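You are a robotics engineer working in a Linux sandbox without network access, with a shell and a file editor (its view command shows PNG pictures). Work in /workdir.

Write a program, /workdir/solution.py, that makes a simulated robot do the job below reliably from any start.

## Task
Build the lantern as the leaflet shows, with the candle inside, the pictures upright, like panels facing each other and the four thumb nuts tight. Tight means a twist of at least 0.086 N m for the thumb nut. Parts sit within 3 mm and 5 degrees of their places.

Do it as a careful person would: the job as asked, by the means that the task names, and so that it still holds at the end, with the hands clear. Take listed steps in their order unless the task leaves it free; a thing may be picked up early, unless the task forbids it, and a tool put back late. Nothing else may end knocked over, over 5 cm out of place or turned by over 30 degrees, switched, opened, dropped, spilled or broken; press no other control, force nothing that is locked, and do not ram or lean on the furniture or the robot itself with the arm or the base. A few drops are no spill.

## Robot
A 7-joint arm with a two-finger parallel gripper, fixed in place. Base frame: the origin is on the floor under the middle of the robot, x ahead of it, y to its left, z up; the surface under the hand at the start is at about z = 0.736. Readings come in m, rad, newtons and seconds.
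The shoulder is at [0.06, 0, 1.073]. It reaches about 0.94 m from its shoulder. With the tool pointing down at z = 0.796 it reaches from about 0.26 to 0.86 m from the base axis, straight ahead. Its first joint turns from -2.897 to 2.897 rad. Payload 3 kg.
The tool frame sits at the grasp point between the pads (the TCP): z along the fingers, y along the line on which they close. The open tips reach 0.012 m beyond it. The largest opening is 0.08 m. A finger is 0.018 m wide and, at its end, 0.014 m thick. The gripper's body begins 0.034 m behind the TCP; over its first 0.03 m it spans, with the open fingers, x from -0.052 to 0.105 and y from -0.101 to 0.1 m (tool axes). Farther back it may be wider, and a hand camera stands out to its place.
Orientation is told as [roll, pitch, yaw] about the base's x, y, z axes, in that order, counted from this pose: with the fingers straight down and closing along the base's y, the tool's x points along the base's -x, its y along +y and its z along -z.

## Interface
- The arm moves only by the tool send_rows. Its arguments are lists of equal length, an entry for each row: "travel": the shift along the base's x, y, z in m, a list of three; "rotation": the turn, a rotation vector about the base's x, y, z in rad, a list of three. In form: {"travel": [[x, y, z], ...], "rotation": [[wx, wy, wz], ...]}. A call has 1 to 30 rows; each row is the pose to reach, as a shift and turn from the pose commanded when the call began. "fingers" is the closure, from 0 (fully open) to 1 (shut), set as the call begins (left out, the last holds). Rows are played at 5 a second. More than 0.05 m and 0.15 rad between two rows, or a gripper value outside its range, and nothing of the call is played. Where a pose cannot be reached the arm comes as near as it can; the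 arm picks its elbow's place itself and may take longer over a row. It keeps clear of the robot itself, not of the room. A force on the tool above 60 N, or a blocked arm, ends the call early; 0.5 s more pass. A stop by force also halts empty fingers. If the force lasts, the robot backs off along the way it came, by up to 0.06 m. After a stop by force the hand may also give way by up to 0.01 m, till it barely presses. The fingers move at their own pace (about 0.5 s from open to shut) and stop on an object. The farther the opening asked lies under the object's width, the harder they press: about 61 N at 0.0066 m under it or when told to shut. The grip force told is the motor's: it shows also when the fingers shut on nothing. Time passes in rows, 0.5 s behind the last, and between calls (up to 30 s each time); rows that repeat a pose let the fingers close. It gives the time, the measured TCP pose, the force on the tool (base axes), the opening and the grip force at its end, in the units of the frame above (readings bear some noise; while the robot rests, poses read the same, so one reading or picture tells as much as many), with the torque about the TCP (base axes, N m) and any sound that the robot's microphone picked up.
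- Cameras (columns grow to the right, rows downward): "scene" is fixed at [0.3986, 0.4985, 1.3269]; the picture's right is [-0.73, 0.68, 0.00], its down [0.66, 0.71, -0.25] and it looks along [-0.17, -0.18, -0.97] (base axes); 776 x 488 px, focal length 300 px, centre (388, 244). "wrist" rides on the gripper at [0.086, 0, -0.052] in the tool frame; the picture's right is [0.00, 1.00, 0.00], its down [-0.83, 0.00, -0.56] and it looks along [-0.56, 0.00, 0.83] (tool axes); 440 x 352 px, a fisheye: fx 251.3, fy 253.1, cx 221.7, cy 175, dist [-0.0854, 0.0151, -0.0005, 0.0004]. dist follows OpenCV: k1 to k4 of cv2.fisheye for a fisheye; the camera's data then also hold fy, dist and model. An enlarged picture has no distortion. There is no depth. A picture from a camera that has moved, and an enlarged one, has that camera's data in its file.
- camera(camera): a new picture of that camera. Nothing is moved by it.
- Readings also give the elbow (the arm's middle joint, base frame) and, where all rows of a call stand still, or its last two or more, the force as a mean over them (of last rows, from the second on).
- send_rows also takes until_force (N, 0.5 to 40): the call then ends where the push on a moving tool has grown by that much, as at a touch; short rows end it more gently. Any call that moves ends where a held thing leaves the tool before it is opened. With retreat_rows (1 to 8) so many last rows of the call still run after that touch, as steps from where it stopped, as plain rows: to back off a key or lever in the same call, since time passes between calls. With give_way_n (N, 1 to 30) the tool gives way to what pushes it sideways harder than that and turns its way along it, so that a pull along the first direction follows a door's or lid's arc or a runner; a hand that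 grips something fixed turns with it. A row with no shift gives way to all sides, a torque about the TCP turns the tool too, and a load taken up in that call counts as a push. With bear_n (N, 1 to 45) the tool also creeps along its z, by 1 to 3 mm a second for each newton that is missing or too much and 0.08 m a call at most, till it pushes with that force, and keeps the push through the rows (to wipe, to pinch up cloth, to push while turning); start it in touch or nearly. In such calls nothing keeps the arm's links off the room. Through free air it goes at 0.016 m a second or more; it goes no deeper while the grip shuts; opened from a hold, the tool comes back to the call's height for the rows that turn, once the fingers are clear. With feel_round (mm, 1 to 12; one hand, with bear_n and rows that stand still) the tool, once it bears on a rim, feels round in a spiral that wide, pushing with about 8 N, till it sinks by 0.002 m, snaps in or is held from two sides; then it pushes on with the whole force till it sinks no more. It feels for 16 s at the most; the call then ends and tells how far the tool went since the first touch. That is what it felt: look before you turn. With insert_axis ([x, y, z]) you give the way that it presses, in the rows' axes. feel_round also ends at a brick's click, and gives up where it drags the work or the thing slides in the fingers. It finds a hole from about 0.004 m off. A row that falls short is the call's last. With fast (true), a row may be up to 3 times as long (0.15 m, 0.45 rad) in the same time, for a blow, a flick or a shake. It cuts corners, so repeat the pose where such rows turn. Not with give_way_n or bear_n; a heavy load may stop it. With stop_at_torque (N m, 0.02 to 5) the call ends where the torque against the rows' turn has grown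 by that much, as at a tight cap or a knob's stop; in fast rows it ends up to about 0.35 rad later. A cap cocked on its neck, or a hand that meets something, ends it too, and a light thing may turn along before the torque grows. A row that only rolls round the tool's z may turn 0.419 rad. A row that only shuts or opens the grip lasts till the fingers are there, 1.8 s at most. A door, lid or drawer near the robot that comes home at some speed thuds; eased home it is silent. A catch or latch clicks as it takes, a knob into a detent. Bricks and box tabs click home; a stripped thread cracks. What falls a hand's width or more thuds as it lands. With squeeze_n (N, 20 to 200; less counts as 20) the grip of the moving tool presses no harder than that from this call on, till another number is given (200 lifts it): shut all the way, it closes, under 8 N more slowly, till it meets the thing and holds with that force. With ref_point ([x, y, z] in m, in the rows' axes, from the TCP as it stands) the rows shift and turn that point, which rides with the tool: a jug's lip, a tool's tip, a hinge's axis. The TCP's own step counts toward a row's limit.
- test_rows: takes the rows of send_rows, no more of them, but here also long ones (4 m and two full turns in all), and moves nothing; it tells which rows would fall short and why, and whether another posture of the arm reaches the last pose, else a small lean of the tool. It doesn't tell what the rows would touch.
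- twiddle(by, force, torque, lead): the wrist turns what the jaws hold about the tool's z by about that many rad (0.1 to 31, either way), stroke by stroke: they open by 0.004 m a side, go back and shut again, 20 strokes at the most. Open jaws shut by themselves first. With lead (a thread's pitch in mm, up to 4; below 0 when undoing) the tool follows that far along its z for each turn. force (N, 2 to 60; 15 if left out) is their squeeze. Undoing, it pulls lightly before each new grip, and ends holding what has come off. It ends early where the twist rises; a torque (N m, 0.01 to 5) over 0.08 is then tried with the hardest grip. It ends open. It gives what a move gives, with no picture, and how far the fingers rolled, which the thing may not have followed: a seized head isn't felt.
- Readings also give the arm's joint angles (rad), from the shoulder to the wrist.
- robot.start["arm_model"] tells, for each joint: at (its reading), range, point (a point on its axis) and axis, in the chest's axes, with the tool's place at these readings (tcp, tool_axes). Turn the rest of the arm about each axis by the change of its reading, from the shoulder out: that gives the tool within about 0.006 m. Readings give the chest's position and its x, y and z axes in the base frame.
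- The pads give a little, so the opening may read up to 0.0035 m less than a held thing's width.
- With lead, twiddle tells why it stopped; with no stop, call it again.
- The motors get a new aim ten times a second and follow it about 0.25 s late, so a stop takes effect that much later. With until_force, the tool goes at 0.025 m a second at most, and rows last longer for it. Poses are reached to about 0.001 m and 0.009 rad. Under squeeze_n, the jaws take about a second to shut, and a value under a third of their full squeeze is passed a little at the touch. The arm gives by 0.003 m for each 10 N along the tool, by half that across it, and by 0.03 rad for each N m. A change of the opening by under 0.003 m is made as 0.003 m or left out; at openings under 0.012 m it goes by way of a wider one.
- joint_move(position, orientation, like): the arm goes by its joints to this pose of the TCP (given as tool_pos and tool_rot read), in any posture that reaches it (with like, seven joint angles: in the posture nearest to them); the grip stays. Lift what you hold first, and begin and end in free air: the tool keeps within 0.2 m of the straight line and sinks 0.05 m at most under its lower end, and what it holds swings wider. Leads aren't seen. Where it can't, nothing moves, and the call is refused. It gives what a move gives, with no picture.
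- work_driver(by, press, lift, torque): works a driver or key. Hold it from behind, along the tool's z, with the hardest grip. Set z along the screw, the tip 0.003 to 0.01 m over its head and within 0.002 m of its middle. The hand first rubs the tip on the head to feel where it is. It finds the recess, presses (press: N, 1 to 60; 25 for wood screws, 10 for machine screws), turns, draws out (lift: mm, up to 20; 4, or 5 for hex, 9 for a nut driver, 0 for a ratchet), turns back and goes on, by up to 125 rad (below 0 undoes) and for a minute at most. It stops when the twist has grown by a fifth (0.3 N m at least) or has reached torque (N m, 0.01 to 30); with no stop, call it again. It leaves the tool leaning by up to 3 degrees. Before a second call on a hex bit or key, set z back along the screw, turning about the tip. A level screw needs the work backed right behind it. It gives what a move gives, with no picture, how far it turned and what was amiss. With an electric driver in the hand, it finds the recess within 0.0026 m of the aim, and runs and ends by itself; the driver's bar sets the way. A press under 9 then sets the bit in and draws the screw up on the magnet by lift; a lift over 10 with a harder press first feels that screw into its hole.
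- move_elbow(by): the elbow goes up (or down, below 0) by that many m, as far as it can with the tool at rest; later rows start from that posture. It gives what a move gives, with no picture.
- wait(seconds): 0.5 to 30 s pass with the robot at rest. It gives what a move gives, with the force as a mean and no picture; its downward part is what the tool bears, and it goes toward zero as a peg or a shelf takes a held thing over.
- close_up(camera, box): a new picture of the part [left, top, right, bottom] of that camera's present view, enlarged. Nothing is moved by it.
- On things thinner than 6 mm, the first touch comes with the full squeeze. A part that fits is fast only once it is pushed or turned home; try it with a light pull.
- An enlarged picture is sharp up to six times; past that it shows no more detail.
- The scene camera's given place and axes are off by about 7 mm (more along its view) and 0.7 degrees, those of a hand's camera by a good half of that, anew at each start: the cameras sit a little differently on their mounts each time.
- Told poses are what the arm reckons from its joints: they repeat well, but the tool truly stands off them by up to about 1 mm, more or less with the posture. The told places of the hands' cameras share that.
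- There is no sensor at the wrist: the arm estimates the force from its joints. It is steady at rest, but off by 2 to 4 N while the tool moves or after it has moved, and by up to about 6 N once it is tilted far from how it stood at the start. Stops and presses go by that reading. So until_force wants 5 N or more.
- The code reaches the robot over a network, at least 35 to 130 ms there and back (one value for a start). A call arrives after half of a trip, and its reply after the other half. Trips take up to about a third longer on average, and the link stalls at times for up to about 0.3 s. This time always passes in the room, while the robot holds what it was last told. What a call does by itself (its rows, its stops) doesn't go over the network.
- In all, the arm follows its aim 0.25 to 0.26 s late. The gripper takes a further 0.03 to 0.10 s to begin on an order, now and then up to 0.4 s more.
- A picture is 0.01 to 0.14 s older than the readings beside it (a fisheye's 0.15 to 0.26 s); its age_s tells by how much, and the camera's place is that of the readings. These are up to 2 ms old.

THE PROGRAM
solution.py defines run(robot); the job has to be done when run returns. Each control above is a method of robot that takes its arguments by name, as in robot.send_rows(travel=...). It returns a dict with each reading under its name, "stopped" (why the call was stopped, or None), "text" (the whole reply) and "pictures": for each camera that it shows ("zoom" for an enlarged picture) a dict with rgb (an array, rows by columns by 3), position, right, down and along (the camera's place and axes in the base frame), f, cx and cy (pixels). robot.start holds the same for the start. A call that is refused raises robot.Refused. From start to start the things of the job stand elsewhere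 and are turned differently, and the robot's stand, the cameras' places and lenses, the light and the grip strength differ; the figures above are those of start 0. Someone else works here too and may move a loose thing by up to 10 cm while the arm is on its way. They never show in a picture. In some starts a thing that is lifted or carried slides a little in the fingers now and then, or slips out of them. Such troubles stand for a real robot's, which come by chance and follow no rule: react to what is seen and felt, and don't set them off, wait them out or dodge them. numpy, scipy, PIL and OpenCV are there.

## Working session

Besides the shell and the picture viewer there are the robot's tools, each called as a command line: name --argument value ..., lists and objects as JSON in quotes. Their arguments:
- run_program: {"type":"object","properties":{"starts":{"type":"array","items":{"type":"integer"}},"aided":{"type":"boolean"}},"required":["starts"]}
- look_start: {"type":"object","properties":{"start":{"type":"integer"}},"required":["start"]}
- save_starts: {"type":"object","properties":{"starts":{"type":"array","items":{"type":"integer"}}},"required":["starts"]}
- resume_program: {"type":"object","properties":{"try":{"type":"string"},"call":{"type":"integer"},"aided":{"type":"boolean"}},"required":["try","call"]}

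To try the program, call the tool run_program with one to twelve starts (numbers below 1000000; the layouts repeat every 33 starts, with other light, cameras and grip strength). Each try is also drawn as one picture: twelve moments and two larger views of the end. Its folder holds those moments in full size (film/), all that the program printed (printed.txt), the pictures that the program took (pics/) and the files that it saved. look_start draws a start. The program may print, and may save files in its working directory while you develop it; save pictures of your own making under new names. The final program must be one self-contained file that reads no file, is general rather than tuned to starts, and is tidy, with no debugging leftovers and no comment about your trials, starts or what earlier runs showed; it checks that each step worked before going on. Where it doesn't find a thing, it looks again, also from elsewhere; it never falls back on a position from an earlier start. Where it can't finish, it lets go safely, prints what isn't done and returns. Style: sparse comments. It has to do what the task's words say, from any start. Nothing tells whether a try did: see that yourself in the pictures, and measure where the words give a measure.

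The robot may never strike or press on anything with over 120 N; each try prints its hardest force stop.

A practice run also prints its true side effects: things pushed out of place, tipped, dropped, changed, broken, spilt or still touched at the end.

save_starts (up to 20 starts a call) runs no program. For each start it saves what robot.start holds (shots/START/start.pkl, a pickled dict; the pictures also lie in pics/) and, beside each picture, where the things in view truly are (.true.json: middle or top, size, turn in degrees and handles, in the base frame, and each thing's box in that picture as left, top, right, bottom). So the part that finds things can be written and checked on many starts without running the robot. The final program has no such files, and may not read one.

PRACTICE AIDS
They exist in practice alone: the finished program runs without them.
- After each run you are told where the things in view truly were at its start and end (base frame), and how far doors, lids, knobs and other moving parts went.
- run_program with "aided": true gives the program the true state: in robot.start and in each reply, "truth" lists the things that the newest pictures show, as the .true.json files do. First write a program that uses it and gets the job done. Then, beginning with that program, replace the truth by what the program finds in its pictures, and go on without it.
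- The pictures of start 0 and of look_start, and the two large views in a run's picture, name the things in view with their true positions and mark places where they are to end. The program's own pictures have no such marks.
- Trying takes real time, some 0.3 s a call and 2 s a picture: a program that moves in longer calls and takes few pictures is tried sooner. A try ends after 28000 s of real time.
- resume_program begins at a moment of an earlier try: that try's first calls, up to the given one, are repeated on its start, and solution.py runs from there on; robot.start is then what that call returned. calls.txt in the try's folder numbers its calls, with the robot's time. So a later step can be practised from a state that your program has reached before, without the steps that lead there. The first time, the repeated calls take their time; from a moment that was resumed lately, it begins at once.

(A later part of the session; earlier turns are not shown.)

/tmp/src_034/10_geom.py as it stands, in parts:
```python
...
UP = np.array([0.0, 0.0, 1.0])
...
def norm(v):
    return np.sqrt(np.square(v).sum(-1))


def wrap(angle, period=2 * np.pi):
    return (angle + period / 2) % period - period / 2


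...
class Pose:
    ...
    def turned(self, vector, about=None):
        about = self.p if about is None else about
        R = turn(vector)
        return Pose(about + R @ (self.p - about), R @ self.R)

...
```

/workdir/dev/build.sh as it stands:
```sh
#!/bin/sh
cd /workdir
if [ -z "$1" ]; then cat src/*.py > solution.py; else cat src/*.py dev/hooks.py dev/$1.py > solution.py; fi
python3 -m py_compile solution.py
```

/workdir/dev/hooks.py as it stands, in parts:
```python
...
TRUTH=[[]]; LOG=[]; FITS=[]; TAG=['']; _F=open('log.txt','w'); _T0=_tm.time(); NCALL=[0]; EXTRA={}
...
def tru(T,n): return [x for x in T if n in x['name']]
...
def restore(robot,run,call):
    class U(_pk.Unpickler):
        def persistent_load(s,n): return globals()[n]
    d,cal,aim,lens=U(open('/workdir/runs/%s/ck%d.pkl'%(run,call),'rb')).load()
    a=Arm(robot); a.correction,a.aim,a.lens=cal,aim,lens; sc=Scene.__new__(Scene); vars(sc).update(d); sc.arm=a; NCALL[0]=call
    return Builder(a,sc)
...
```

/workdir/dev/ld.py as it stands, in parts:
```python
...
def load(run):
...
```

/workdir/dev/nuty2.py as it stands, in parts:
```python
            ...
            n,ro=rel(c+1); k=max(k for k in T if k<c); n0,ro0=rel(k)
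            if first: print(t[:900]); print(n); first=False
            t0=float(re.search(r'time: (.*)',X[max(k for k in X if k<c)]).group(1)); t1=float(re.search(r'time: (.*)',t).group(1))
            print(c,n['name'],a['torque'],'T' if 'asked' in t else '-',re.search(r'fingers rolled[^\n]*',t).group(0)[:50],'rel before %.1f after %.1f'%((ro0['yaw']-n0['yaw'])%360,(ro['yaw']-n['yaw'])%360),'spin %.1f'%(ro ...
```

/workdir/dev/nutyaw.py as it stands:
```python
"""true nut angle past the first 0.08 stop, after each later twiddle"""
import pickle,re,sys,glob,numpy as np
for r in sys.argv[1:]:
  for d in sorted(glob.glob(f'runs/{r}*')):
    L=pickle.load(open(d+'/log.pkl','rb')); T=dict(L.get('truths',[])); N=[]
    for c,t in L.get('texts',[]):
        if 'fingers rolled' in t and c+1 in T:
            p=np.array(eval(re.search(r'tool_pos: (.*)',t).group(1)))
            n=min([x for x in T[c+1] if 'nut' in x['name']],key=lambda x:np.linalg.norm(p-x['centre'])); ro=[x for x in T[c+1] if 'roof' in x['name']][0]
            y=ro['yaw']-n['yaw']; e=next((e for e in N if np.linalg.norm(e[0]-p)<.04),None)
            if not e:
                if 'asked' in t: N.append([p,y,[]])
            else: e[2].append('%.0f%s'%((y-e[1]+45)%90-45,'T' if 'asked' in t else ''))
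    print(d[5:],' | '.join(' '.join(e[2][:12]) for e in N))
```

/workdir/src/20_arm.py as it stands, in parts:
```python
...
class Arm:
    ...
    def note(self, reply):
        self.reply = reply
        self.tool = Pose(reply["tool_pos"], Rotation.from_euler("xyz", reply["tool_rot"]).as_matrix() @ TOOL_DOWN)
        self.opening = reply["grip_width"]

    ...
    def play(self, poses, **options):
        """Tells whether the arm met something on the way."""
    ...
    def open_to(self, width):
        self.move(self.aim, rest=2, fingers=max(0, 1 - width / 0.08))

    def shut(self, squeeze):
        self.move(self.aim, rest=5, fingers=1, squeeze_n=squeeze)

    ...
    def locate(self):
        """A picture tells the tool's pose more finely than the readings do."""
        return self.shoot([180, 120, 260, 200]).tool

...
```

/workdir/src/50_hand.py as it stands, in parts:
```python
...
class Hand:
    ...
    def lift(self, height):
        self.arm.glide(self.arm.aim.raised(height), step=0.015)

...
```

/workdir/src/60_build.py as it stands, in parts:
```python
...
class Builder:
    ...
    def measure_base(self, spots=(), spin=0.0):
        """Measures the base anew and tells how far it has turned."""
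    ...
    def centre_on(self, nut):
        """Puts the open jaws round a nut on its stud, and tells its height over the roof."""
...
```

run_program --starts '[1045,1056,1059,1062,1065,1068,1071,1074,1077,1080,1083]' --aided true

```text
start 1045: the program ran to its end; ended at 1815 s after 831 calls; force stops 0; side effects: none; picture: runs/042_start1045/film.png
truly, at the start (base frame, m): lantern base middle [0.285, 0.495, 0.826], turned -37.0 degrees; battery candle middle [0.29, 0.318, 0.778], turned -98.0 degrees; lantern roof middle [0.07, 0.498, 0.767], turned -122.0 degrees; grooved post middle [0.068, 0.638, 0.815], turned -30.0 degrees; red lantern panel middle [0.156, 0.586, 0.813], turned -30.0 degrees; grooved post middle [0.09, 0.677, 0.815], turned -30.0 degrees; cream lantern panel middle [0.179, 0.625, 0.813], turned -30.0 degrees; grooved post middle [0.112, 0.716, 0.815], turned -30.0 degrees; red lantern panel middle [0.201, 0.664, 0.813], turned -30.0 degrees; grooved post middle [0.134, 0.755, 0.815], turned -30.0 degrees; cream lantern panel middle [0.223, 0.703, 0.813], turned -30.0 degrees; thumb nut middle [0.149, 0.427, 0.754], turned 58.0 degrees; thumb nut middle [0.361, 0.609, 0.754], turned -23.0 degrees; thumb nut middle [0.162, 0.352, 0.754], turned 89.0 degrees; thumb nut middle [0.359, 0.383, 0.754], turned 130.0 degrees; small pitcher middle [-0.06, 0.617, 0.772], turned -34.0 degrees
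truly, at the end (base frame, m): lantern base middle [0.285, 0.494, 0.826], turned -38.0 degrees; lantern roof middle [0.285, 0.494, 0.912], turned -128.0 degrees; grooved post middle [0.276, 0.567, 0.827], turned 53.0 degrees; red lantern panel middle [0.317, 0.535, 0.829], turned -38.0 degrees; grooved post middle [0.358, 0.504, 0.827], turned 52.0 degrees; grooved post middle [0.212, 0.485, 0.827], turned 53.0 degrees; red lantern panel middle [0.254, 0.453, 0.829], turned -38.0 degrees; grooved post middle [0.294, 0.421, 0.827], turned 55.0 degrees; thumb nut middle [0.294, 0.421, 0.91], turned -158.0 degrees; thumb nut middle [0.212, 0.485, 0.91], turned -155.0 degrees; thumb nut middle [0.358, 0.503, 0.91], turned -122.0 degrees; thumb nut middle [0.276, 0.567, 0.91], turned -148.0 degrees; parts rack middle [0.16, 0.663, 0.761], turned -30.0 degrees; leaflet middle [0.391, 0.772, 0.877], turned -36.0 degrees; small pitcher middle [-0.06, 0.617, 0.772], turned -34.0 degrees; tea strainer middle [-0.01, 0.686, 0.759], turned -34.0 degrees
The lantern is built and its four nuts are tight.

start 1056: the program ran to its end; ended at 1776 s after 812 calls; force stops 0; side effects: none; picture: runs/042_start1056/film.png
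truly, at the start (base frame, m): lantern base middle [0.468, 0.509, 0.817], turned -11.0 degrees; battery candle middle [0.613, 0.523, 0.769], turned 157.0 degrees; lantern roof middle [0.267, 0.473, 0.758], turned -8.0 degrees; grooved post middle [0.207, 0.604, 0.806], turned -8.0 degrees; red lantern panel middle [0.309, 0.589, 0.804], turned -8.0 degrees; grooved post middle [0.213, 0.649, 0.806], turned -8.0 degrees; cream lantern panel middle [0.315, 0.633, 0.804], turned -8.0 degrees; grooved post middle [0.219, 0.693, 0.806], turned -8.0 degrees; red lantern panel middle [0.321, 0.678, 0.804], turned -8.0 degrees; grooved post middle [0.225, 0.738, 0.806], turned -8.0 degrees; cream lantern panel middle [0.327, 0.722, 0.804], turned -8.0 degrees; thumb nut middle [0.444, 0.35, 0.745], turned 43.0 degrees; thumb nut middle [0.444, 0.689, 0.745], turned -63.0 degrees; thumb nut middle [0.535, 0.291, 0.745], turned -29.0 degrees; thumb nut middle [0.46, 0.629, 0.745], turned -61.0 degrees; small pitcher middle [0.127, 0.507, 0.763], turned -7.0 degrees
truly, at the end (base frame, m): lantern base middle [0.487, 0.489, 0.817], turned -5.0 degrees; lantern roof middle [0.487, 0.489, 0.903], turned -5.0 degrees; grooved post middle [0.543, 0.536, 0.818], turned 86.0 degrees; thumb nut middle [0.43, 0.442, 0.901], turned 94.0 degrees; thumb nut middle [0.439, 0.545, 0.901], turned -133.0 degrees; thumb nut middle [0.543, 0.536, 0.901], turned 69.0 degrees; thumb nut middle [0.534, 0.432, 0.901], turned -119.0 degrees; parts rack middle [0.284, 0.662, 0.752], turned -8.0 degrees; leaflet middle [0.391, 0.864, 0.868], turned -4.0 degrees; tea strainer middle [0.139, 0.591, 0.75], turned -7.0 degrees; small pitcher middle [0.127, 0.507, 0.763], turned -7.0 degrees
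The lantern is built and its four nuts are tight.

start 1059: the program ran to its end; ended at 1876 s after 828 calls; force stops 0; side effects: none; picture: runs/042_start1059/film.png
truly, at the start (base frame, m): lantern base middle [0.518, 0.504, 0.812], turned 103.0 degrees; battery candle middle [0.531, 0.689, 0.764], turned 156.0 degrees; lantern roof middle [0.285, 0.474, 0.753], turned -26.0 degrees; grooved post middle [0.221, 0.624, 0.801], turned -16.0 degrees; red lantern panel middle [0.32, 0.594, 0.799], turned -16.0 degrees; grooved post middle [0.233, 0.667, 0.801], turned -16.0 degrees; cream lantern panel middle [0.332, 0.637, 0.799], turned -16.0 degrees; grooved post middle [0.246, 0.71, 0.801], turned -16.0 degrees; red lantern panel middle [0.344, 0.681, 0.799], turned -16.0 degrees; grooved post middle [0.258, 0.754, 0.801], turned -16.0 degrees; cream lantern panel middle [0.357, 0.724, 0.799], turned -16.0 degrees; thumb nut middle [0.549, 0.635, 0.74], turned -26.0 degrees; thumb nut middle [0.187, 0.565, 0.74], turned 121.0 degrees; thumb nut middle [0.402, 0.383, 0.74], turned -81.0 degrees; thumb nut middle [0.461, 0.377, 0.74], turned 99.0 degrees; parts rack middle [0.305, 0.67, 0.747], turned -16.0 degrees
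truly, at the end (base frame, m): lantern base middle [0.538, 0.451, 0.812], turned 91.0 degrees; lantern roof middle [0.538, 0.452, 0.898], turned -89.0 degrees; grooved post middle [0.589, 0.504, 0.813], turned -1.0 degrees; grooved post middle [0.59, 0.4, 0.813], turned -1.0 degrees; cream lantern panel middle [0.538, 0.504, 0.815], turned -179.0 degrees; grooved post middle [0.485, 0.503, 0.813], turned 3.0 degrees; red lantern panel middle [0.486, 0.45, 0.815], turned 90.0 degrees; grooved post middle [0.486, 0.399, 0.813], turned 1.0 degrees; cream lantern panel middle [0.538, 0.399, 0.815], turned 1.0 degrees; thumb nut middle [0.485, 0.503, 0.896], turned 124.0 degrees; thumb nut middle [0.59, 0.4, 0.896], turned 150.0 degrees; thumb nut middle [0.486, 0.399, 0.896], turned 160.0 degrees; thumb nut middle [0.589, 0.504, 0.896], turned 143.0 degrees
The lantern is built and its four nuts are tight.

start 1062: the program ran to its end; ended at 1836 s after 790 calls; force stops 0; side effects: none; picture: runs/042_start1062/film.png
truly, at the start (base frame, m): lantern base middle [0.435, -0.742, 0.828], turned -14.0 degrees; battery candle middle [0.252, -0.636, 0.78], turned -85.0 degrees; lantern roof middle [0.264, -0.457, 0.769], turned 78.0 degrees; grooved post middle [0.398, -0.455, 0.817], turned -92.0 degrees; red lantern panel middle [0.392, -0.558, 0.815], turned -92.0 degrees; grooved post middle [0.443, -0.457, 0.817], turned -92.0 degrees; cream lantern panel middle [0.437, -0.56, 0.815], turned -92.0 degrees; grooved post middle [0.488, -0.459, 0.817], turned -92.0 degrees; red lantern panel middle [0.482, -0.562, 0.815], turned -92.0 degrees; grooved post middle [0.533, -0.46, 0.817], turned -92.0 degrees; cream lantern panel middle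 [0.527, -0.563, 0.815], turned -92.0 degrees; thumb nut middle [0.171, -0.644, 0.756], turned 85.0 degrees; thumb nut middle [0.327, -0.707, 0.756], turned 138.0 degrees; thumb nut middle [0.268, -0.737, 0.756], turned 88.0 degrees; thumb nut middle [0.152, -0.74, 0.756], turned 174.0 degrees; clay teapot middle [0.274, -0.264, 0.77], turned -100.0 degrees
truly, at the end (base frame, m): lantern base middle [0.275, -0.66, 0.828], turned 3.0 degrees; lantern roof middle [0.275, -0.66, 0.914], turned 93.0 degrees; grooved post middle [0.33, -0.709, 0.829], turned -177.0 degrees; grooved post middle [0.325, -0.605, 0.829], turned -176.0 degrees; red lantern panel middle [0.272, -0.608, 0.831], turned 3.0 degrees; grooved post middle [0.221, -0.611, 0.829], turned 92.0 degrees; thumb nut middle [0.221, -0.611, 0.912], turned 30.0 degrees; thumb nut middle [0.33, -0.71, 0.912], turned 20.0 degrees; thumb nut middle [0.226, -0.715, 0.912], turned 154.0 degrees; thumb nut middle [0.325, -0.606, 0.912], turned 135.0 degrees; parts rack middle [0.464, -0.526, 0.763], turned -92.0 degrees; leaflet middle [0.665, -0.693, 0.879], turned -99.0 degrees; small pitcher middle [0.352, -0.309, 0.774], turned -100.0 degrees; tea strainer middle [0.436, -0.327, 0.761], turned -100.0 degrees
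The lantern is built and its four nuts are tight.

start 1065: the program ran to its end; ended at 1940 s after 943 calls; force stops 0; side effects: none; picture: runs/042_start1065/film.png
truly, at the start (base frame, m): lantern base middle [0.675, 0.523, 0.83], turned -5.0 degrees; battery candle middle [0.66, 0.394, 0.782], turned 59.0 degrees; lantern roof middle [0.461, 0.396, 0.771], turned -6.0 degrees; grooved post middle [0.359, 0.514, 0.819], turned 8.0 degrees; red lantern panel middle [0.461, 0.527, 0.817], turned 8.0 degrees; grooved post middle [0.353, 0.558, 0.819], turned 8.0 degrees; cream lantern panel middle [0.455, 0.571, 0.817], turned 8.0 degrees; grooved post middle [0.346, 0.603, 0.819], turned 8.0 degrees; red lantern panel middle [0.448, 0.616, 0.817], turned 8.0 degrees; grooved post middle [0.339, 0.647, 0.819], turned 8.0 degrees; cream lantern panel middle [0.442, 0.66, 0.817], turned 8.0 degrees; thumb nut middle [0.335, 0.362, 0.758], turned -167.0 degrees; thumb nut middle [0.313, 0.427, 0.758], turned -83.0 degrees; thumb nut middle [0.553, 0.598, 0.758], turned -144.0 degrees; thumb nut middle [0.724, 0.396, 0.758], turned 138.0 degrees
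truly, at the end (base frame, m): lantern base middle [0.627, 0.4, 0.83], turned -5.0 degrees; lantern roof middle [0.627, 0.4, 0.916], turned -5.0 degrees; grooved post middle [0.684, 0.447, 0.831], turned 85.0 degrees; red lantern panel middle [0.623, 0.348, 0.833], turned -6.0 degrees; grooved post middle [0.674, 0.343, 0.831], turned 85.0 degrees; grooved post middle [0.58, 0.457, 0.831], turned 86.0 degrees; red lantern panel middle [0.632, 0.452, 0.833], turned 175.0 degrees; grooved post middle [0.571, 0.353, 0.831], turned 85.0 degrees; cream lantern panel middle [0.576, 0.406, 0.833], turned 85.0 degrees; thumb nut middle [0.58, 0.456, 0.914], turned 78.0 degrees; thumb nut middle [0.57, 0.353, 0.914], turned -152.0 degrees; thumb nut middle [0.674, 0.343, 0.914], turned 40.0 degrees; thumb nut middle [0.683, 0.447, 0.914], turned -41.0 degrees; parts rack middle [0.417, 0.59, 0.765], turned 8.0 degrees; small pitcher middle [0.263, 0.454, 0.776], turned 3.0 degrees
The lantern is built and its four nuts are tight.

start 1068: the program ran to its end; ended at 1874 s after 838 calls; force stops 0; side effects: none; picture: runs/042_start1068/film.png
truly, at the start (base frame, m): lantern base middle [0.644, 0.466, 0.831], turned -8.0 degrees; battery candle middle [0.771, 0.441, 0.783], turned 145.0 degrees; lantern roof middle [0.417, 0.37, 0.772], turned -95.0 degrees; grooved post middle [0.389, 0.504, 0.82], turned -4.0 degrees; red lantern panel middle [0.491, 0.495, 0.818], turned -4.0 degrees; grooved post middle [0.392, 0.549, 0.82], turned -4.0 degrees; cream lantern panel middle [0.494, 0.54, 0.818], turned -4.0 degrees; grooved post middle [0.395, 0.594, 0.82], turned -4.0 degrees; red lantern panel middle [0.498, 0.585, 0.818], turned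 -4.0 degrees; grooved post middle [0.398, 0.639, 0.82], turned -4.0 degrees; cream lantern panel middle [0.501, 0.63, 0.818], turned -4.0 degrees; thumb nut middle [0.564, 0.364, 0.759], turned 41.0 degrees; thumb nut middle [0.687, 0.587, 0.759], turned -65.0 degrees; thumb nut middle [0.757, 0.254, 0.759], turned -179.0 degrees; thumb nut middle [0.62, 0.291, 0.759], turned 78.0 degrees; clay teapot middle [0.255, 0.365, 0.773], turned -8.0 degrees
truly, at the end (base frame, m): lantern base middle [0.656, 0.343, 0.831], turned 25.0 degrees; lantern roof middle [0.657, 0.343, 0.917], turned -65.0 degrees; grooved post middle [0.681, 0.412, 0.832], turned 115.0 degrees; red lantern panel middle [0.678, 0.295, 0.834], turned 25.0 degrees; grooved post middle [0.725, 0.317, 0.832], turned -63.0 degrees; cream lantern panel middle [0.609, 0.321, 0.834], turned 115.0 degrees; grooved post middle [0.587, 0.368, 0.832], turned 117.0 degrees; red lantern panel middle [0.634, 0.391, 0.834], turned -155.0 degrees; grooved post middle [0.631, 0.274, 0.832], turned 113.0 degrees; thumb nut middle [0.725, 0.318, 0.915], turned 127.0 degrees; thumb nut middle [0.587, 0.368, 0.915], turned -167.0 degrees; thumb nut middle [0.631, 0.274, 0.915], turned -150.0 degrees; thumb nut middle [0.681, 0.412, 0.915], turned -99.0 degrees
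The lantern is built and its four nuts are tight.

start 1071: the program ran to its end; ended at 1961 s after 874 calls; force stops 0; side effects: none; picture: runs/042_start1071/film.png
truly, at the start (base frame, m): lantern base middle [0.718, 0.406, 0.83], turned -25.0 degrees; battery candle middle [0.636, 0.197, 0.782], turned -105.0 degrees; lantern roof middle [0.4, 0.272, 0.771], turned -8.0 degrees; grooved post middle [0.435, 0.417, 0.819], turned -15.0 degrees; red lantern panel middle [0.534, 0.388, 0.817], turned -15.0 degrees; grooved post middle [0.447, 0.46, 0.819], turned -15.0 degrees; cream lantern panel middle [0.546, 0.431, 0.817], turned -15.0 degrees; grooved post middle [0.459, 0.503, 0.819], turned -15.0 degrees; red lantern panel middle [0.558, 0.474, 0.817], turned -15.0 degrees; grooved post middle [0.471, 0.547, 0.819], turned -15.0 degrees; cream lantern panel middle [0.57, 0.518, 0.817], turned -15.0 degrees; thumb nut middle [0.649, 0.293, 0.758], turned 13.0 degrees; thumb nut middle [0.582, 0.241, 0.758], turned 73.0 degrees; thumb nut middle [0.528, 0.332, 0.758], turned -91.0 degrees; thumb nut middle [0.507, 0.227, 0.758], turned 65.0 degrees; clay teapot middle [0.239, 0.296, 0.772], turned -13.0 degrees
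truly, at the end (base frame, m): lantern base middle [0.704, 0.3, 0.83], turned -66.0 degrees; lantern roof middle [0.703, 0.3, 0.916], turned -66.0 degrees; red lantern panel middle [0.656, 0.279, 0.833], turned 114.0 degrees; grooved post middle [0.73, 0.368, 0.831], turned -66.0 degrees; cream lantern panel middle [0.683, 0.347, 0.833], turned 24.0 degrees; grooved post middle [0.678, 0.231, 0.831], turned 23.0 degrees; grooved post middle [0.635, 0.326, 0.831], turned 25.0 degrees; thumb nut middle [0.73, 0.369, 0.914], turned -172.0 degrees; thumb nut middle [0.635, 0.326, 0.914], turned 139.0 degrees; thumb nut middle [0.678, 0.231, 0.914], turned -165.0 degrees; thumb nut middle [0.773, 0.274, 0.914], turned 158.0 degrees; parts rack middle [0.522, 0.463, 0.765], turned -13.0 degrees; leaflet middle [0.65, 0.676, 0.881], turned -13.0 degrees; tea towel middle [0.963, 0.272, 0.768], its own corners [[0.982, 0.359, 0.751], [1.059, 0.302, 0.75], [1.028, 0.316, 0.783], [0.882, 0.219, 0.75]], 25% lying open
The lantern is built and its four nuts are tight.

start 1074: the program ran to its end; ended at 1791 s after 761 calls; force stops 0; side effects: none; picture: runs/042_start1074/film.png
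truly, at the start (base frame, m): lantern base middle [0.449, 0.49, 0.817], turned -24.0 degrees; battery candle middle [0.461, 0.306, 0.769], turned -153.0 degrees; lantern roof middle [0.203, 0.493, 0.759], turned -37.0 degrees; grooved post middle [0.222, 0.636, 0.807], turned -40.0 degrees; red lantern panel middle [0.3, 0.569, 0.804], turned -40.0 degrees; grooved post middle [0.251, 0.67, 0.807], turned -40.0 degrees; cream lantern panel middle [0.329, 0.603, 0.804], turned -40.0 degrees; grooved post middle [0.279, 0.705, 0.807], turned -40.0 degrees; red lantern panel middle [0.357, 0.638, 0.804], turned -40.0 degrees; grooved post middle [0.308, 0.74, 0.807], turned -40.0 degrees; cream lantern panel middle [0.386, 0.673, 0.804], turned -40.0 degrees; thumb nut middle [0.296, 0.353, 0.745], turned 9.0 degrees; thumb nut middle [0.563, 0.435, 0.745], turned 27.0 degrees; thumb nut middle [0.417, 0.367, 0.745], turned -126.0 degrees; thumb nut middle [0.368, 0.294, 0.745], turned 25.0 degrees; parts rack middle [0.317, 0.644, 0.753], turned -40.0 degrees
truly, at the end (base frame, m): lantern base middle [0.448, 0.49, 0.817], turned -25.0 degrees; lantern roof middle [0.448, 0.49, 0.904], turned -25.0 degrees; grooved post middle [0.517, 0.515, 0.819], turned 66.0 degrees; red lantern panel middle [0.426, 0.443, 0.82], turned -25.0 degrees; grooved post middle [0.422, 0.559, 0.819], turned 64.0 degrees; cream lantern panel middle [0.495, 0.468, 0.821], turned -115.0 degrees; grooved post middle [0.473, 0.421, 0.819], turned 65.0 degrees; grooved post middle [0.378, 0.465, 0.819], turned 67.0 degrees; thumb nut middle [0.473, 0.421, 0.901], turned -136.0 degrees; thumb nut middle [0.379, 0.465, 0.901], turned 179.0 degrees; thumb nut middle [0.422, 0.559, 0.901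], turned -132.0 degrees; thumb nut middle [0.517, 0.515, 0.901], turned -138.0 degrees; leaflet middle [0.583, 0.717, 0.869], turned -34.0 degrees; parts rack middle [0.317, 0.644, 0.753], turned -40.0 degrees; tea towel middle [0.707, 0.271, 0.756], its own corners [[0.758, 0.345, 0.739], [0.808, 0.263, 0.738], [0.785, 0.288, 0.771], [0.613, 0.253, 0.738]], 25% lying open
The lantern is built and its four nuts are tight.

start 1077: the program ran to its end; ended at 2222 s after 1082 calls; force stops 0; side effects: none; picture: runs/042_start1077/film.png
truly, at the start (base frame, m): lantern base middle [0.574, -0.431, 0.812], turned -86.0 degrees; battery candle middle [0.438, -0.598, 0.764], turned 24.0 degrees; lantern roof middle [0.389, -0.272, 0.754], turned -80.0 degrees; grooved post middle [0.508, -0.187, 0.802], turned -78.0 degrees; red lantern panel middle [0.529, -0.288, 0.799], turned -78.0 degrees; grooved post middle [0.552, -0.177, 0.802], turned -78.0 degrees; cream lantern panel middle [0.573, -0.278, 0.799], turned -78.0 degrees; grooved post middle [0.596, -0.167, 0.802], turned -78.0 degrees; red lantern panel middle [0.617, -0.268, 0.799], turned -78.0 degrees; grooved post middle [0.64, -0.158, 0.802], turned -78.0 degrees; cream lantern panel middle [0.661, -0.259, 0.799], turned -78.0 degrees; thumb nut middle [0.319, -0.181, 0.74], turned 17.0 degrees; thumb nut middle [0.531, -0.583, 0.74], turned 166.0 degrees; thumb nut middle [0.588, -0.575, 0.74], turned 77.0 degrees; thumb nut middle [0.69, -0.543, 0.74], turned -79.0 degrees
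truly, at the end (base frame, m): lantern base middle [0.462, -0.47, 0.812], turned -89.0 degrees; lantern roof middle [0.461, -0.469, 0.899], turned -89.0 degrees; grooved post middle [0.41, -0.523, 0.814], turned -179.0 degrees; cream lantern panel middle [0.46, -0.418, 0.815], turned 1.0 degrees; grooved post middle [0.512, -0.416, 0.814], turned 1.0 degrees; red lantern panel middle [0.409, -0.471, 0.815], turned -89.0 degrees; grooved post middle [0.409, -0.418, 0.814], turned 2.0 degrees; thumb nut middle [0.513, -0.416, 0.896], turned -84.0 degrees; thumb nut middle [0.411, -0.523, 0.896], turned 139.0 degrees; thumb nut middle [0.409, -0.419, 0.896], turned 48.0 degrees; thumb nut middle [0.515, -0.52, 0.896], turned -78.0 degrees; parts rack middle [0.588, -0.239, 0.748], turned -78.0 degrees; small pitcher middle [0.434, -0.114, 0.759], turned -80.0 degrees; clay teapot middle [0.345, -0.098, 0.754], turned -80.0 degrees
The lantern is built and its four nuts are tight.

start 1080: the program ran to its end; ended at 1823 s after 818 calls; force stops 0; side effects: none; picture: runs/042_start1080/film.png
truly, at the start (base frame, m): lantern base middle [0.632, 0.457, 0.827], turned 166.0 degrees; battery candle middle [0.663, 0.328, 0.779], turned 62.0 degrees; lantern roof middle [0.409, 0.375, 0.768], turned -13.0 degrees; grooved post middle [0.354, 0.503, 0.816], turned -9.0 degrees; red lantern panel middle [0.456, 0.486, 0.814], turned -9.0 degrees; grooved post middle [0.361, 0.548, 0.816], turned -9.0 degrees; cream lantern panel middle [0.463, 0.53, 0.814], turned -9.0 degrees; grooved post middle [0.368, 0.592, 0.816], turned -9.0 degrees; red lantern panel middle [0.469, 0.575, 0.814], turned -9.0 degrees; grooved post middle [0.375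, 0.636, 0.816], turned -9.0 degrees; cream lantern panel middle [0.476, 0.619, 0.814], turned -9.0 degrees; thumb nut middle [0.625, 0.6, 0.755], turned 44.0 degrees; thumb nut middle [0.537, 0.325, 0.755], turned 6.0 degrees; thumb nut middle [0.68, 0.256, 0.755], turned -168.0 degrees; thumb nut middle [0.603, 0.311, 0.755], turned -117.0 degrees
truly, at the end (base frame, m): lantern base middle [0.642, 0.379, 0.827], turned 55.0 degrees; lantern roof middle [0.642, 0.379, 0.913], turned -126.0 degrees; red lantern panel middle [0.6, 0.409, 0.83], turned -126.0 degrees; grooved post middle [0.569, 0.367, 0.828], turned -36.0 degrees; grooved post middle [0.63, 0.451, 0.828], turned -35.0 degrees; thumb nut middle [0.569, 0.367, 0.911], turned 150.0 degrees; thumb nut middle [0.63, 0.451, 0.911], turned 14.0 degrees; thumb nut middle [0.714, 0.391, 0.911], turned 79.0 degrees; thumb nut middle [0.654, 0.306, 0.911], turned 172.0 degrees; parts rack middle [0.432, 0.561, 0.762], turned -9.0 degrees; leaflet middle [0.518, 0.783, 0.879], turned -6.0 degrees; tea towel middle [0.943, 0.407, 0.765], its own corners [[0.952, 0.496, 0.749], [1.036, 0.447, 0.747], [1.003, 0.458, 0.78], [0.868, 0.346, 0.747]], 25% lying open
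The lantern is built and its four nuts are tight.

start 1083: the program ran to its end; ended at 1864 s after 826 calls; force stops 0; side effects: none; picture: runs/042_start1083/film.png
truly, at the start (base frame, m): lantern base middle [0.577, 0.315, 0.82], turned -49.0 degrees; battery candle middle [0.624, 0.177, 0.772], turned 82.0 degrees; lantern roof middle [0.358, 0.376, 0.761], turned -46.0 degrees; grooved post middle [0.399, 0.499, 0.809], turned -43.0 degrees; red lantern panel middle [0.473, 0.427, 0.807], turned -43.0 degrees; grooved post middle [0.43, 0.531, 0.809], turned -43.0 degrees; cream lantern panel middle [0.504, 0.46, 0.807], turned -43.0 degrees; grooved post middle [0.461, 0.564, 0.809], turned -43.0 degrees; red lantern panel middle [0.535, 0.492, 0.807], turned -43.0 degrees; grooved post middle [0.492, 0.597, 0.809], turned -43.0 degrees; cream lantern panel middle [0.566, 0.525, 0.807], turned -43.0 degrees; thumb nut middle [0.447, 0.236, 0.748], turned 107.0 degrees; thumb nut middle [0.762, 0.291, 0.748], turned -172.0 degrees; thumb nut middle [0.664, 0.232, 0.748], turned -8.0 degrees; thumb nut middle [0.552, 0.172, 0.748], turned 21.0 degrees; clay teapot middle [0.223, 0.493, 0.762], turned -48.0 degrees
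truly, at the end (base frame, m): lantern base middle [0.571, 0.308, 0.82], turned -54.0 degrees; lantern roof middle [0.571, 0.308, 0.906], turned -54.0 degrees; grooved post middle [0.582, 0.38, 0.821], turned 37.0 degrees; cream lantern panel middle [0.54, 0.35, 0.823], turned 35.0 degrees; grooved post middle [0.498, 0.319, 0.821], turned -144.0 degrees; thumb nut middle [0.559, 0.235, 0.904], turned -180.0 degrees; thumb nut middle [0.582, 0.38, 0.904], turned -132.0 degrees; thumb nut middle [0.643, 0.296, 0.904], turned -180.0 degrees; thumb nut middle [0.498, 0.319, 0.904], turned 166.0 degrees; leaflet middle [0.748, 0.57, 0.872], turned -54.0 degrees; parts rack middle [0.495, 0.501, 0.755], turned -43.0 degrees; tea strainer middle [0.371, 0.583, 0.753], turned -48.0 degrees; small pitcher middle [0.306, 0.528, 0.766], turned -48.0 degrees
The lantern is built and its four nuts are tight.
```

```bash
cd /workdir && grep -E "TROUBLE|BUG|left the tool|limit|KEY heard" runs/042_*/log.txt | cut -c10-170; grep -h rackshare runs/042_*/log.txt | awk '{print $4}' | paste -d' ' - - - - - - ; timeout 300 python3 dev/nutyaw.py 042; python3 - <<'E'
import glob,json,collections
c=collections.Counter()
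for f in glob.glob('shots/*/**/*.true.json',recursive=True):
    d=json.load(open(f)); d=d if isinstance(d,list) else d.get('things',d)
    for x in d:
        if 'panel' in x['name']: c[(x['name'],x.get('tilt'))]+=1
print(c, len(glob.glob('shots/*')))
E
```

```text
start1056/log.txt:[620 1617s] TROUBLE take the nut is not where it was
start1065/log.txt:[444 710s]     send_rows {} stop: stopped in row 6: the held thing left the tool; the commanded pose is now the measured one F [-0.9, -0.8, -0.
start1065/log.txt:[444 710s]     KEY heard thud
start1065/log.txt:[444 710s] TROUBLE set_down the arm was stopped on its way
start1065/log.txt:[779 1830s]     send_rows {} stop: stopped in row 8: the held thing left the tool; the commanded pose is now the measured one F [-1.8, 1.0, 1.6
start1065/log.txt:[779 1830s]     KEY heard thud
start1065/log.txt:[779 1830s] TROUBLE set_down the arm was stopped on its way
start1071/log.txt:[268 503s]     send_rows {} stop: stopped in row 10: the held thing left the tool; the commanded pose is now the measured one F [-1.0, 0.6, 0.3
start1071/log.txt:[268 503s]     KEY heard thud
start1071/log.txt:[268 503s] TROUBLE install the arm was stopped on its way
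start1074/log.txt:[612 1681s]     send_rows {} stop: stopped in row 15: the held thing left the tool; the commanded pose is now the measured one F [0.3, 0.2, -0.
start1074/log.txt:[612 1681s]     KEY heard thud
start1074/log.txt:[612 1681s] TROUBLE set_down the arm was stopped on its way
start1077/log.txt:[77 265s] TROUBLE make_room the arm was stopped on its way
start1077/log.txt:[232 459s]     send_rows {} stop: stopped in row 4: the held thing left the tool; the commanded pose is now the measured one F [0.7, 0.3, 0.5] 
start1077/log.txt:[232 459s] TROUBLE install the arm was stopped on its way
start1077/log.txt:[271 500s]     send_rows {} stop: stopped in row 4: the held thing left the tool; the commanded pose is now the measured one F [0.0, 0.4, 0.2] 
start1077/log.txt:[271 500s] TROUBLE install the arm was stopped on its way
start1077/log.txt:[310 544s]     send_rows {} stop: stopped in row 4: the held thing left the tool; the commanded pose is now the measured one F [-0.4, 0.1, -1.6
start1077/log.txt:[310 544s] TROUBLE install the arm was stopped on its way
start1077/log.txt:[623 959s]     send_rows {} stop: stopped in row 4: the held thing left the tool; the commanded pose is now the measured one F [-1.2, -0.7, 1.3
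start1077/log.txt:[623 959s] TROUBLE screw_on the arm was stopped on its way
start1077/log.txt:[776 1607s] TROUBLE take the nut is not where it was
0.72 0.36 0.26 0.72 0.52 0.56
0.72 0.52 0.58 0.72 0.52 0.58
0.63 0.45 0.50 0.63 0.45 0.50
0.72 0.52 0.57 0.72 0.52 0.57
0.71 0.08 0.09 0.71 0.55 0.50
0.70 0.14 0.50 0.70 0.50 0.54
0.29 0.30 0.13 0.67 0.29 0.26
0.67 0.49 0.53 0.67 0.47 0.52
0.66 0.47 0.52 0.70 0.51 0.55
0.70 0.51 0.55 0.73 0.31 0.26
0.73 0.54 0.58 0.67 0.53 0.49
0.67 0.49 0.52   
042_start1045 12 13T 13 14 15T | 4T 4 4 -2T | 8 9T 9 9 9T | 3 3 3 0T 0 0T
042_start1056 10T 16T | 6T 7 7 9T | 7T 11T | 7T 7 7 5T
042_start1059 10T 19 19 18T | 10T 11T | 6T 16T | 7T | 
042_start1062 11T 11T | 8T 5T | 11 13T 13T | 12 23 35 -43 -32 -24T -13T
042_start1065 8T 10T | 3T 4T | 7T 8 8 8T | 1T 1 1 1T
042_start1068 8T 7 9T | 11T 7T | 5T 9T | 5T 2 1T
042_start1071 11T 18T | 12T 12T | 11T 18T | 11T 12T
042_start1074 11 10T 12T | 10T 9T | 8 14 13T 14T | 6 10T 12T
042_start1077 1 1 1 1 2T 2T | 1T 2T | 7 9 9 9 6T 3 7T | 3T 2 2T
042_start1080 8T 12 13 11T | 7T -16T | 11 12 9T -13T | 8 8 5T | 
042_start1083 9T 11T | 8T 2T | 9 9T 12T | 8 8T 8 8 8T
Counter({('red lantern panel', 2): 192, ('cream lantern panel', 2): 192}) 48
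```

View /workdir/runs/042_start1080/film.png

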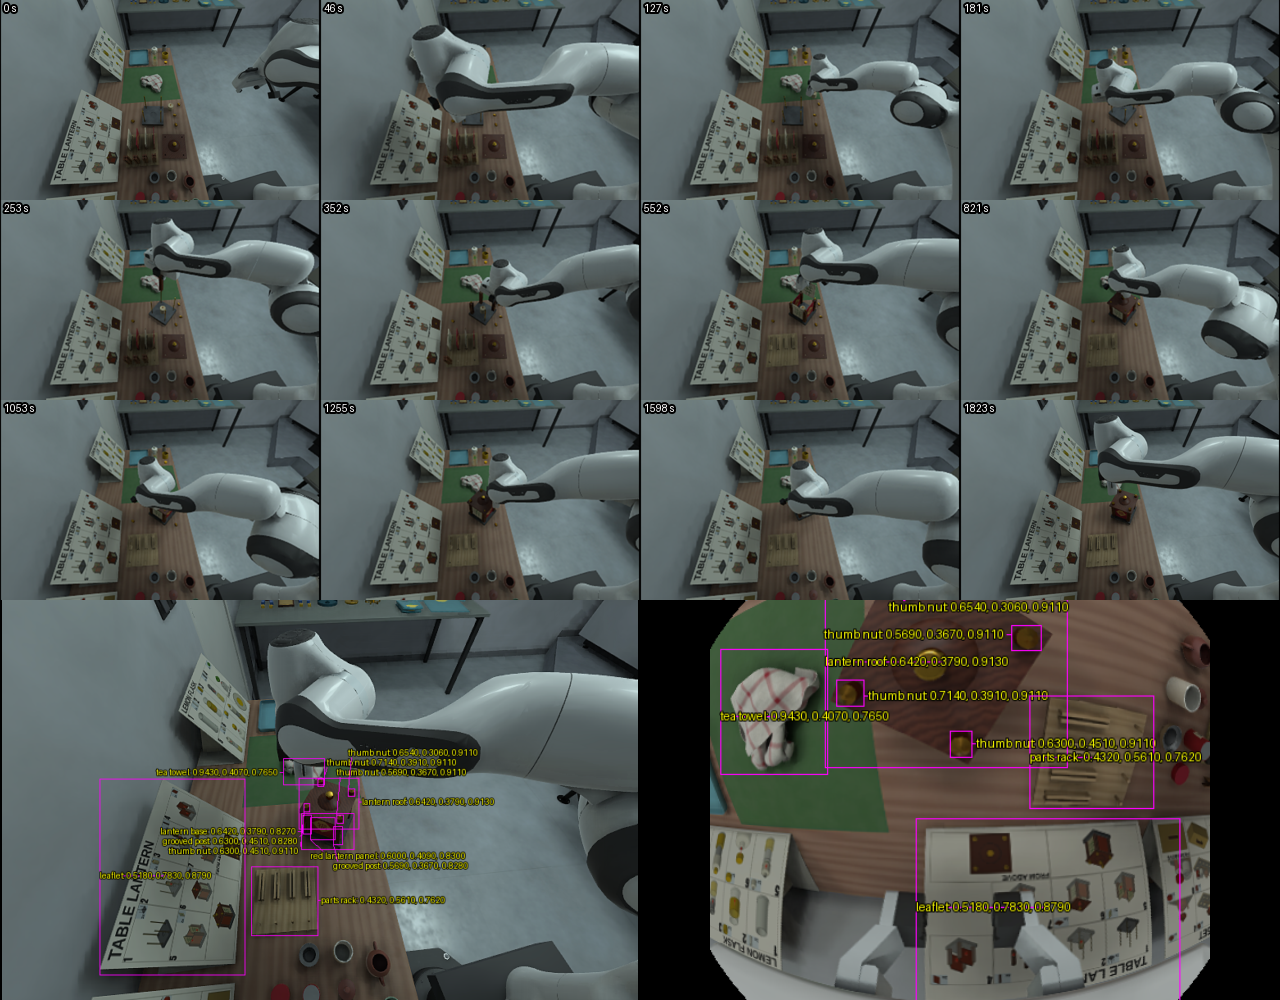

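```bash
cd /workdir && sed -i 's/if first: print(t\[:900\]); print(n); first=False/if first: print(d); first=False/; s/print(c,n\[.name.\],a/print(c,a/' dev/nuty2.py && timeout 300 python3 dev/nuty2.py 042_start1045 042_start1062 042_start1080 042_start1077 | sed 's/fingers rolled://; s/rel before//; s/0000000*[0-9] / /; s/9999999*[0-9] / /' | cut -c1-100
```

```text
runs/042_start1045
504 0.08 T  0.733  309.0 after 5.0 spin -1.0 dz -2.00 dt 21.8
509 0.17 -  0.209  5.0 after 17.0 spin 0.0 dz -2.00 dt 12.4
512 0.16 T  0.0  17.0 after 18.0 spin 0.0 dz -2.00 dt 11.3
589 0.08 T  1.117  281.0 after 356.0 spin 0.0 dz -2.00 dt 20.7
594 0.16 T  0.017  356.0 after 0.0 spin 0.0 dz -2.00 dt 11.3
658 0.08 T  1.518  263.0 after 18.0 spin 0.0 dz -2.00 dt 21.7
663 0.16 -  0.209  18.0 after 26.0 spin 0.0 dz -2.00 dt 4.6
666 0.15 T  0.017  26.0 after 27.0 spin 0.0 dz -2.00 dt 11.3
756 0.08 T  14.19  287.0 after 30.0 spin 0.0 dz -2.00 dt 68.9
761 0.15 -  0.209  30.0 after 33.0 spin 0.0 dz -2.00 dt 11.6
764 0.14 -  0.209  33.0 after 33.0 spin 0.0 dz -2.00 dt 5.0
767 0.13 -  0.209  33.0 after 33.0 spin 0.0 dz -2.00 dt 5.4
770 0.12 T  0.017  33.0 after 30.0 spin 0.0 dz -2.00 dt 12.7
779 0.12 -  0.209  18.0 after 18.0 spin 0.0 dz -2.00 dt 5.5
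782 0.11 -  0.209  18.0 after 19.0 spin 0.0 dz -2.00 dt 11.9
785 0.11 T  0.0  19.0 after 20.0 spin 0.0 dz -2.00 dt 11.3
794 0.11 -  0.209  30.0 after 30.0 spin 0.0 dz -2.00 dt 5.3
797 0.11 T  0.017  30.0 after 30.0 spin 0.0 dz -2.00 dt 12.5
806 0.11 -  0.209  0.0 after 0.0 spin 0.0 dz -2.00 dt 12.0
809 0.11 -  0.209  0.0 after 0.0 spin 0.0 dz -2.00 dt 11.6
812 0.11 T  0.017  0.0 after 354.0 spin 0.0 dz -2.00 dt 11.5
821 0.11 -  0.209  27.0 after 27.0 spin 0.0 dz -2.00 dt 12.0
824 0.11 -  0.209  27.0 after 27.0 spin 0.0 dz -2.00 dt 5.1
827 0.11 T  0.017  27.0 after 27.0 spin 0.0 dz -2.00 dt 11.4
runs/042_start1062
492 0.08 T  1.117  344.0 after 62.0 spin 0.0 dz -2.00 dt 22.5
497 0.17 T  0.017  62.0 after 73.0 spin 0.0 dz -2.00 dt 11.8
559 0.08 T  1.1  223.0 after 293.0 spin 0.0 dz -2.00 dt 22.8
564 0.17 T  0.017  293.0 after 301.0 spin 0.0 dz -2.00 dt 11.9
624 0.08 T  1.134  237.0 after 305.0 spin 0.0 dz -2.00 dt 22.4
637 0.17 -  0.209  305.0 after 316.0 spin 0.0 dz -2.00 dt 4.8
640 0.16 T  0.017  316.0 after 318.0 spin 0.0 dz -2.00 dt 11.7
729 0.08 T  1.361  341.0 after 346.0 spin 0.0 dz -2.00 dt 23.1
734 0.16 -  0.209  346.0 after 358.0 spin 0.0 dz -2.00 dt 4.7
737 0.15 -  0.209  358.0 after 9.0 spin 0.0 dz -2.00 dt 5.2
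740 0.14 -  0.209  9.0 after 21.0 spin 0.0 dz -2.00 dt 5.2
743 0.13 -  0.209  21.0 after 33.0 spin 0.0 dz -2.00 dt 5.5
746 0.12 -  0.209  33.0 after 44.0 spin 0.0 dz -2.00 dt 4.9
749 0.11 T  0.017  44.0 after 52.0 spin -1.0 dz -2.00 dt 11.8
759 0.11 T  0.017  72.0 after 73.0 spin 0.0 dz -2.00 dt 11.9
768 0.11 T  0.0  298.0 after 298.0 spin 0.0 dz -2.00 dt 12.1
777 0.11 T  0.017  51.0 after 63.0 spin 0.0 dz -2.00 dt 12.0
786 0.11 T  0.017  317.0 after 318.0 spin 0.0 dz -2.00 dt 11.2
runs/042_start1080
493 0.08 T  1.1  330.0 after 54.0 spin 0.0 dz -2.00 dt 22.6
498 0.17 T  0.017  54.0 after 62.0 spin -2.0 dz -2.00 dt 11.9
594 0.08 T  1.518  53.0 after 146.0 spin 0.0 dz -2.00 dt 24.4
599 0.17 T  0.017  146.0 after 153.0 spin 0.0 dz -2.00 dt 12.0
681 0.08 T  0.96  20.0 after 75.0 spin -1.0 dz -2.00 dt 23.7
692 0.17 -  0.209  75.0 after 86.0 spin -9.0 dz -2.00 dt 12.9
695 0.13 -  0.209  86.0 after 87.0 spin -11.0 dz -2.00 dt 4.9
698 0.11 T  0.0  87.0 after 84.0 spin -4.0 dz -2.00 dt 11.3
759 0.08 T  1.239  141.0 after 215.0 spin 0.0 dz -2.00 dt 22.9
764 0.11 -  0.209  215.0 after 223.0 spin -8.0 dz -2.00 dt 11.8
767 0.11 -  0.209  223.0 after 223.0 spin -11.0 dz -2.00 dt 5.5
770 0.11 T  0.0  223.0 after 220.0 spin -4.0 dz -2.00 dt 11.3
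779 0.11 -  0.209  153.0 after 156.0 spin -9.0 dz -2.00 dt 5.0
782 0.11 -  0.209  156.0 after 157.0 spin -11.0 dz -2.00 dt 5.1
785 0.11 T  0.0  157.0 after 155.0 spin -3.0 dz -2.00 dt 11.7
794 0.11 T  0.017  84.0 after 84.0 spin -3.0 dz -2.00 dt 11.3
805 0.11 T  0.0  62.0 after 62.0 spin 0.0 dz -2.00 dt 11.2
814 0.11 T  0.017  220.0 after 220.0 spin 0.0 dz -2.00 dt 11.8
runs/042_start1077
691 0.08 T  1.117  278.0 after 347.0 spin 0.0 dz -3.00 dt 20.4
696 0.17 -  0.209  347.0 after 348.0 spin 0.0 dz -3.00 dt 5.3
699 0.16 -  0.209  348.0 after 348.0 spin 0.0 dz -3.00 dt 5.6
702 0.15 -  0.209  348.0 after 348.0 spin 0.0 dz -3.00 dt 4.7
705 0.14 -  0.209  348.0 after 348.0 spin 0.0 dz -3.00 dt 4.8
708 0.13 T  0.017  348.0 after 349.0 spin 0.0 dz -3.00 dt 11.7
765 0.08 T  13.195  70.0 after 130.0 spin 0.0 dz -3.00 dt 65.5
770 0.13 T  0.017  130.0 after 131.0 spin 0.0 dz -3.00 dt 11.9
900 0.08 T  3.334  289.0 after 348.0 spin 0.0 dz -3.00 dt 30.9
905 0.13 -  0.209  348.0 after 355.0 spin 0.0 dz -3.00 dt 4.9
908 0.12 -  0.209  355.0 after 357.0 spin 0.0 dz -3.00 dt 11.6
911 0.11 -  0.209  357.0 after 357.0 spin 0.0 dz -3.00 dt 5.6
914 0.11 -  0.209  357.0 after 357.0 spin 0.0 dz -3.00 dt 11.9
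917 0.11 T  0.017  357.0 after 354.0 spin 0.0 dz -3.00 dt 11.8
1030 0.08 T  1.641  108.0 after 221.0 spin 0.0 dz -3.00 dt 22.1
1035 0.11 T  0.017  221.0 after 224.0 spin 0.0 dz -3.00 dt 11.8
1045 0.11 -  0.209  354.0 after 351.0 spin 0.0 dz -3.00 dt 11.7
1048 0.11 T  0.017  351.0 after 355.0 spin 0.0 dz -3.00 dt 11.8
1057 0.11 T  0.017  349.0 after 349.0 spin 0.0 dz -3.00 dt 12.2
1066 0.11 T  0.017  130.0 after 132.0 spin 0.0 dz -3.00 dt 11.9
1075 0.11 -  0.192  223.0 after 223.0 spin 0.0 dz -3.00 dt 10.7
1078 0.11 T  0.017  223.0 after 223.0 spin 0.0 dz -3.00 dt 12.3
```

```bash
cd /workdir && for s in 1045 1080 1077; do ls runs/042_start$s/ck*.pkl | sort -V | tail -1; done; cat > dev/e10.py <<'E'
def main(robot):
    import os,glob,re
    S=int(os.getcwd().split('start')[-1]); run=('035' if S<1040 else '042')+'_start%d'%S
    call=max(int(re.search(r'ck(\d+)',p).group(1)) for p in glob.glob(f'/workdir/runs/{run}/ck*'))
    b=restore(robot,run,call); sc=b.scene; arm=b.arm; D=EXTRA['D']=[]
    def rel():
        T=TRUTH[0]; n=min(tru(T,'nut'),key=lambda x:norm(arm.tool.p-x['centre'])); ro=tru(T,'roof')[0]
        return (ro['yaw']-n['yaw']), ro['yaw']
    for i,nut in list(enumerate(sc.nuts))[1:3]:
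        b.centre_on(nut); a0=rel()[0]; y0=arm.tool.yaw
        def show(tag):
            a,y=rel(); D.append((i,cyc,tag,(a-a0+180)%360-180,y,-np.degrees(wrap(arm.tool.yaw-y0)),arm.reply['ft_torque'][2],arm.reply['finger_force'],a0%360))
        for cyc in range(4):
            arm.shut(200); arm.locate(); show('shut')
            now=D[-1][3]
            arm.play([arm.aim.turned(UP*np.radians(a)) for a in np.linspace(0,now+28,12)]); arm.locate(); show('back')
            for k in range(36):
                arm.play([arm.aim.turned(-UP*np.radians(1))]); arm.locate(); show('roll')
            for k in range(3): arm.note(robot.wait(seconds=.5)); show('wait')
            arm.open_to(.028); arm.locate(); show('open')
            arm.note(robot.wait(seconds=.5)); show('wait')
        b.hand.lift(.04); b.measure_base(spin=.3)
E
dev/build.sh e10
```

```text
runs/042_start1045/ck830.pkl
runs/042_start1080/ck817.pkl
runs/042_start1077/ck1081.pkl
```

resume_program --try "042_start1045" --call 830 --aided true

```text
start 1045: the program ran to its end; ended at 2151 s after 670 calls; force stops 0; side effects: none; picture: runs/043_start1045/film.png
truly, at the start (base frame, m): lantern base middle [0.285, 0.495, 0.826], turned -37.0 degrees; battery candle middle [0.29, 0.318, 0.778], turned -98.0 degrees; lantern roof middle [0.07, 0.498, 0.767], turned -122.0 degrees; grooved post middle [0.068, 0.638, 0.815], turned -30.0 degrees; red lantern panel middle [0.156, 0.586, 0.813], turned -30.0 degrees; grooved post middle [0.09, 0.677, 0.815], turned -30.0 degrees; cream lantern panel middle [0.179, 0.625, 0.813], turned -30.0 degrees; grooved post middle [0.112, 0.716, 0.815], turned -30.0 degrees; red lantern panel middle [0.201, 0.664, 0.813], turned -30.0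 degrees; grooved post middle [0.134, 0.755, 0.815], turned -30.0 degrees; cream lantern panel middle [0.223, 0.703, 0.813], turned -30.0 degrees; thumb nut middle [0.149, 0.427, 0.754], turned 58.0 degrees; thumb nut middle [0.361, 0.609, 0.754], turned -23.0 degrees; thumb nut middle [0.162, 0.352, 0.754], turned 89.0 degrees; thumb nut middle [0.359, 0.383, 0.754], turned 130.0 degrees; small pitcher middle [-0.06, 0.617, 0.772], turned -34.0 degrees
truly, at the end (base frame, m): lantern base middle [0.285, 0.494, 0.826], turned -38.0 degrees; lantern roof middle [0.285, 0.494, 0.912], turned -128.0 degrees; grooved post middle [0.276, 0.567, 0.827], turned 53.0 degrees; red lantern panel middle [0.317, 0.535, 0.829], turned -38.0 degrees; grooved post middle [0.358, 0.504, 0.827], turned 52.0 degrees; grooved post middle [0.294, 0.421, 0.827], turned 55.0 degrees; thumb nut middle [0.294, 0.421, 0.91], turned -160.0 degrees; thumb nut middle [0.212, 0.485, 0.91], turned -154.0 degrees; thumb nut middle [0.358, 0.503, 0.91], turned -126.0 degrees; thumb nut middle [0.276, 0.567, 0.91], turned -147.0 degrees; leaflet middle [0.391, 0.772, 0.877], turned -36.0 degrees; parts rack middle [0.16, 0.663, 0.761], turned -30.0 degrees; tea towel middle [0.535, 0.285, 0.764], its own corners [[0.584, 0.36, 0.747], [0.636, 0.279, 0.746], [0.612, 0.303, 0.779], [0.442, 0.265, 0.746]], 25% lying open
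```

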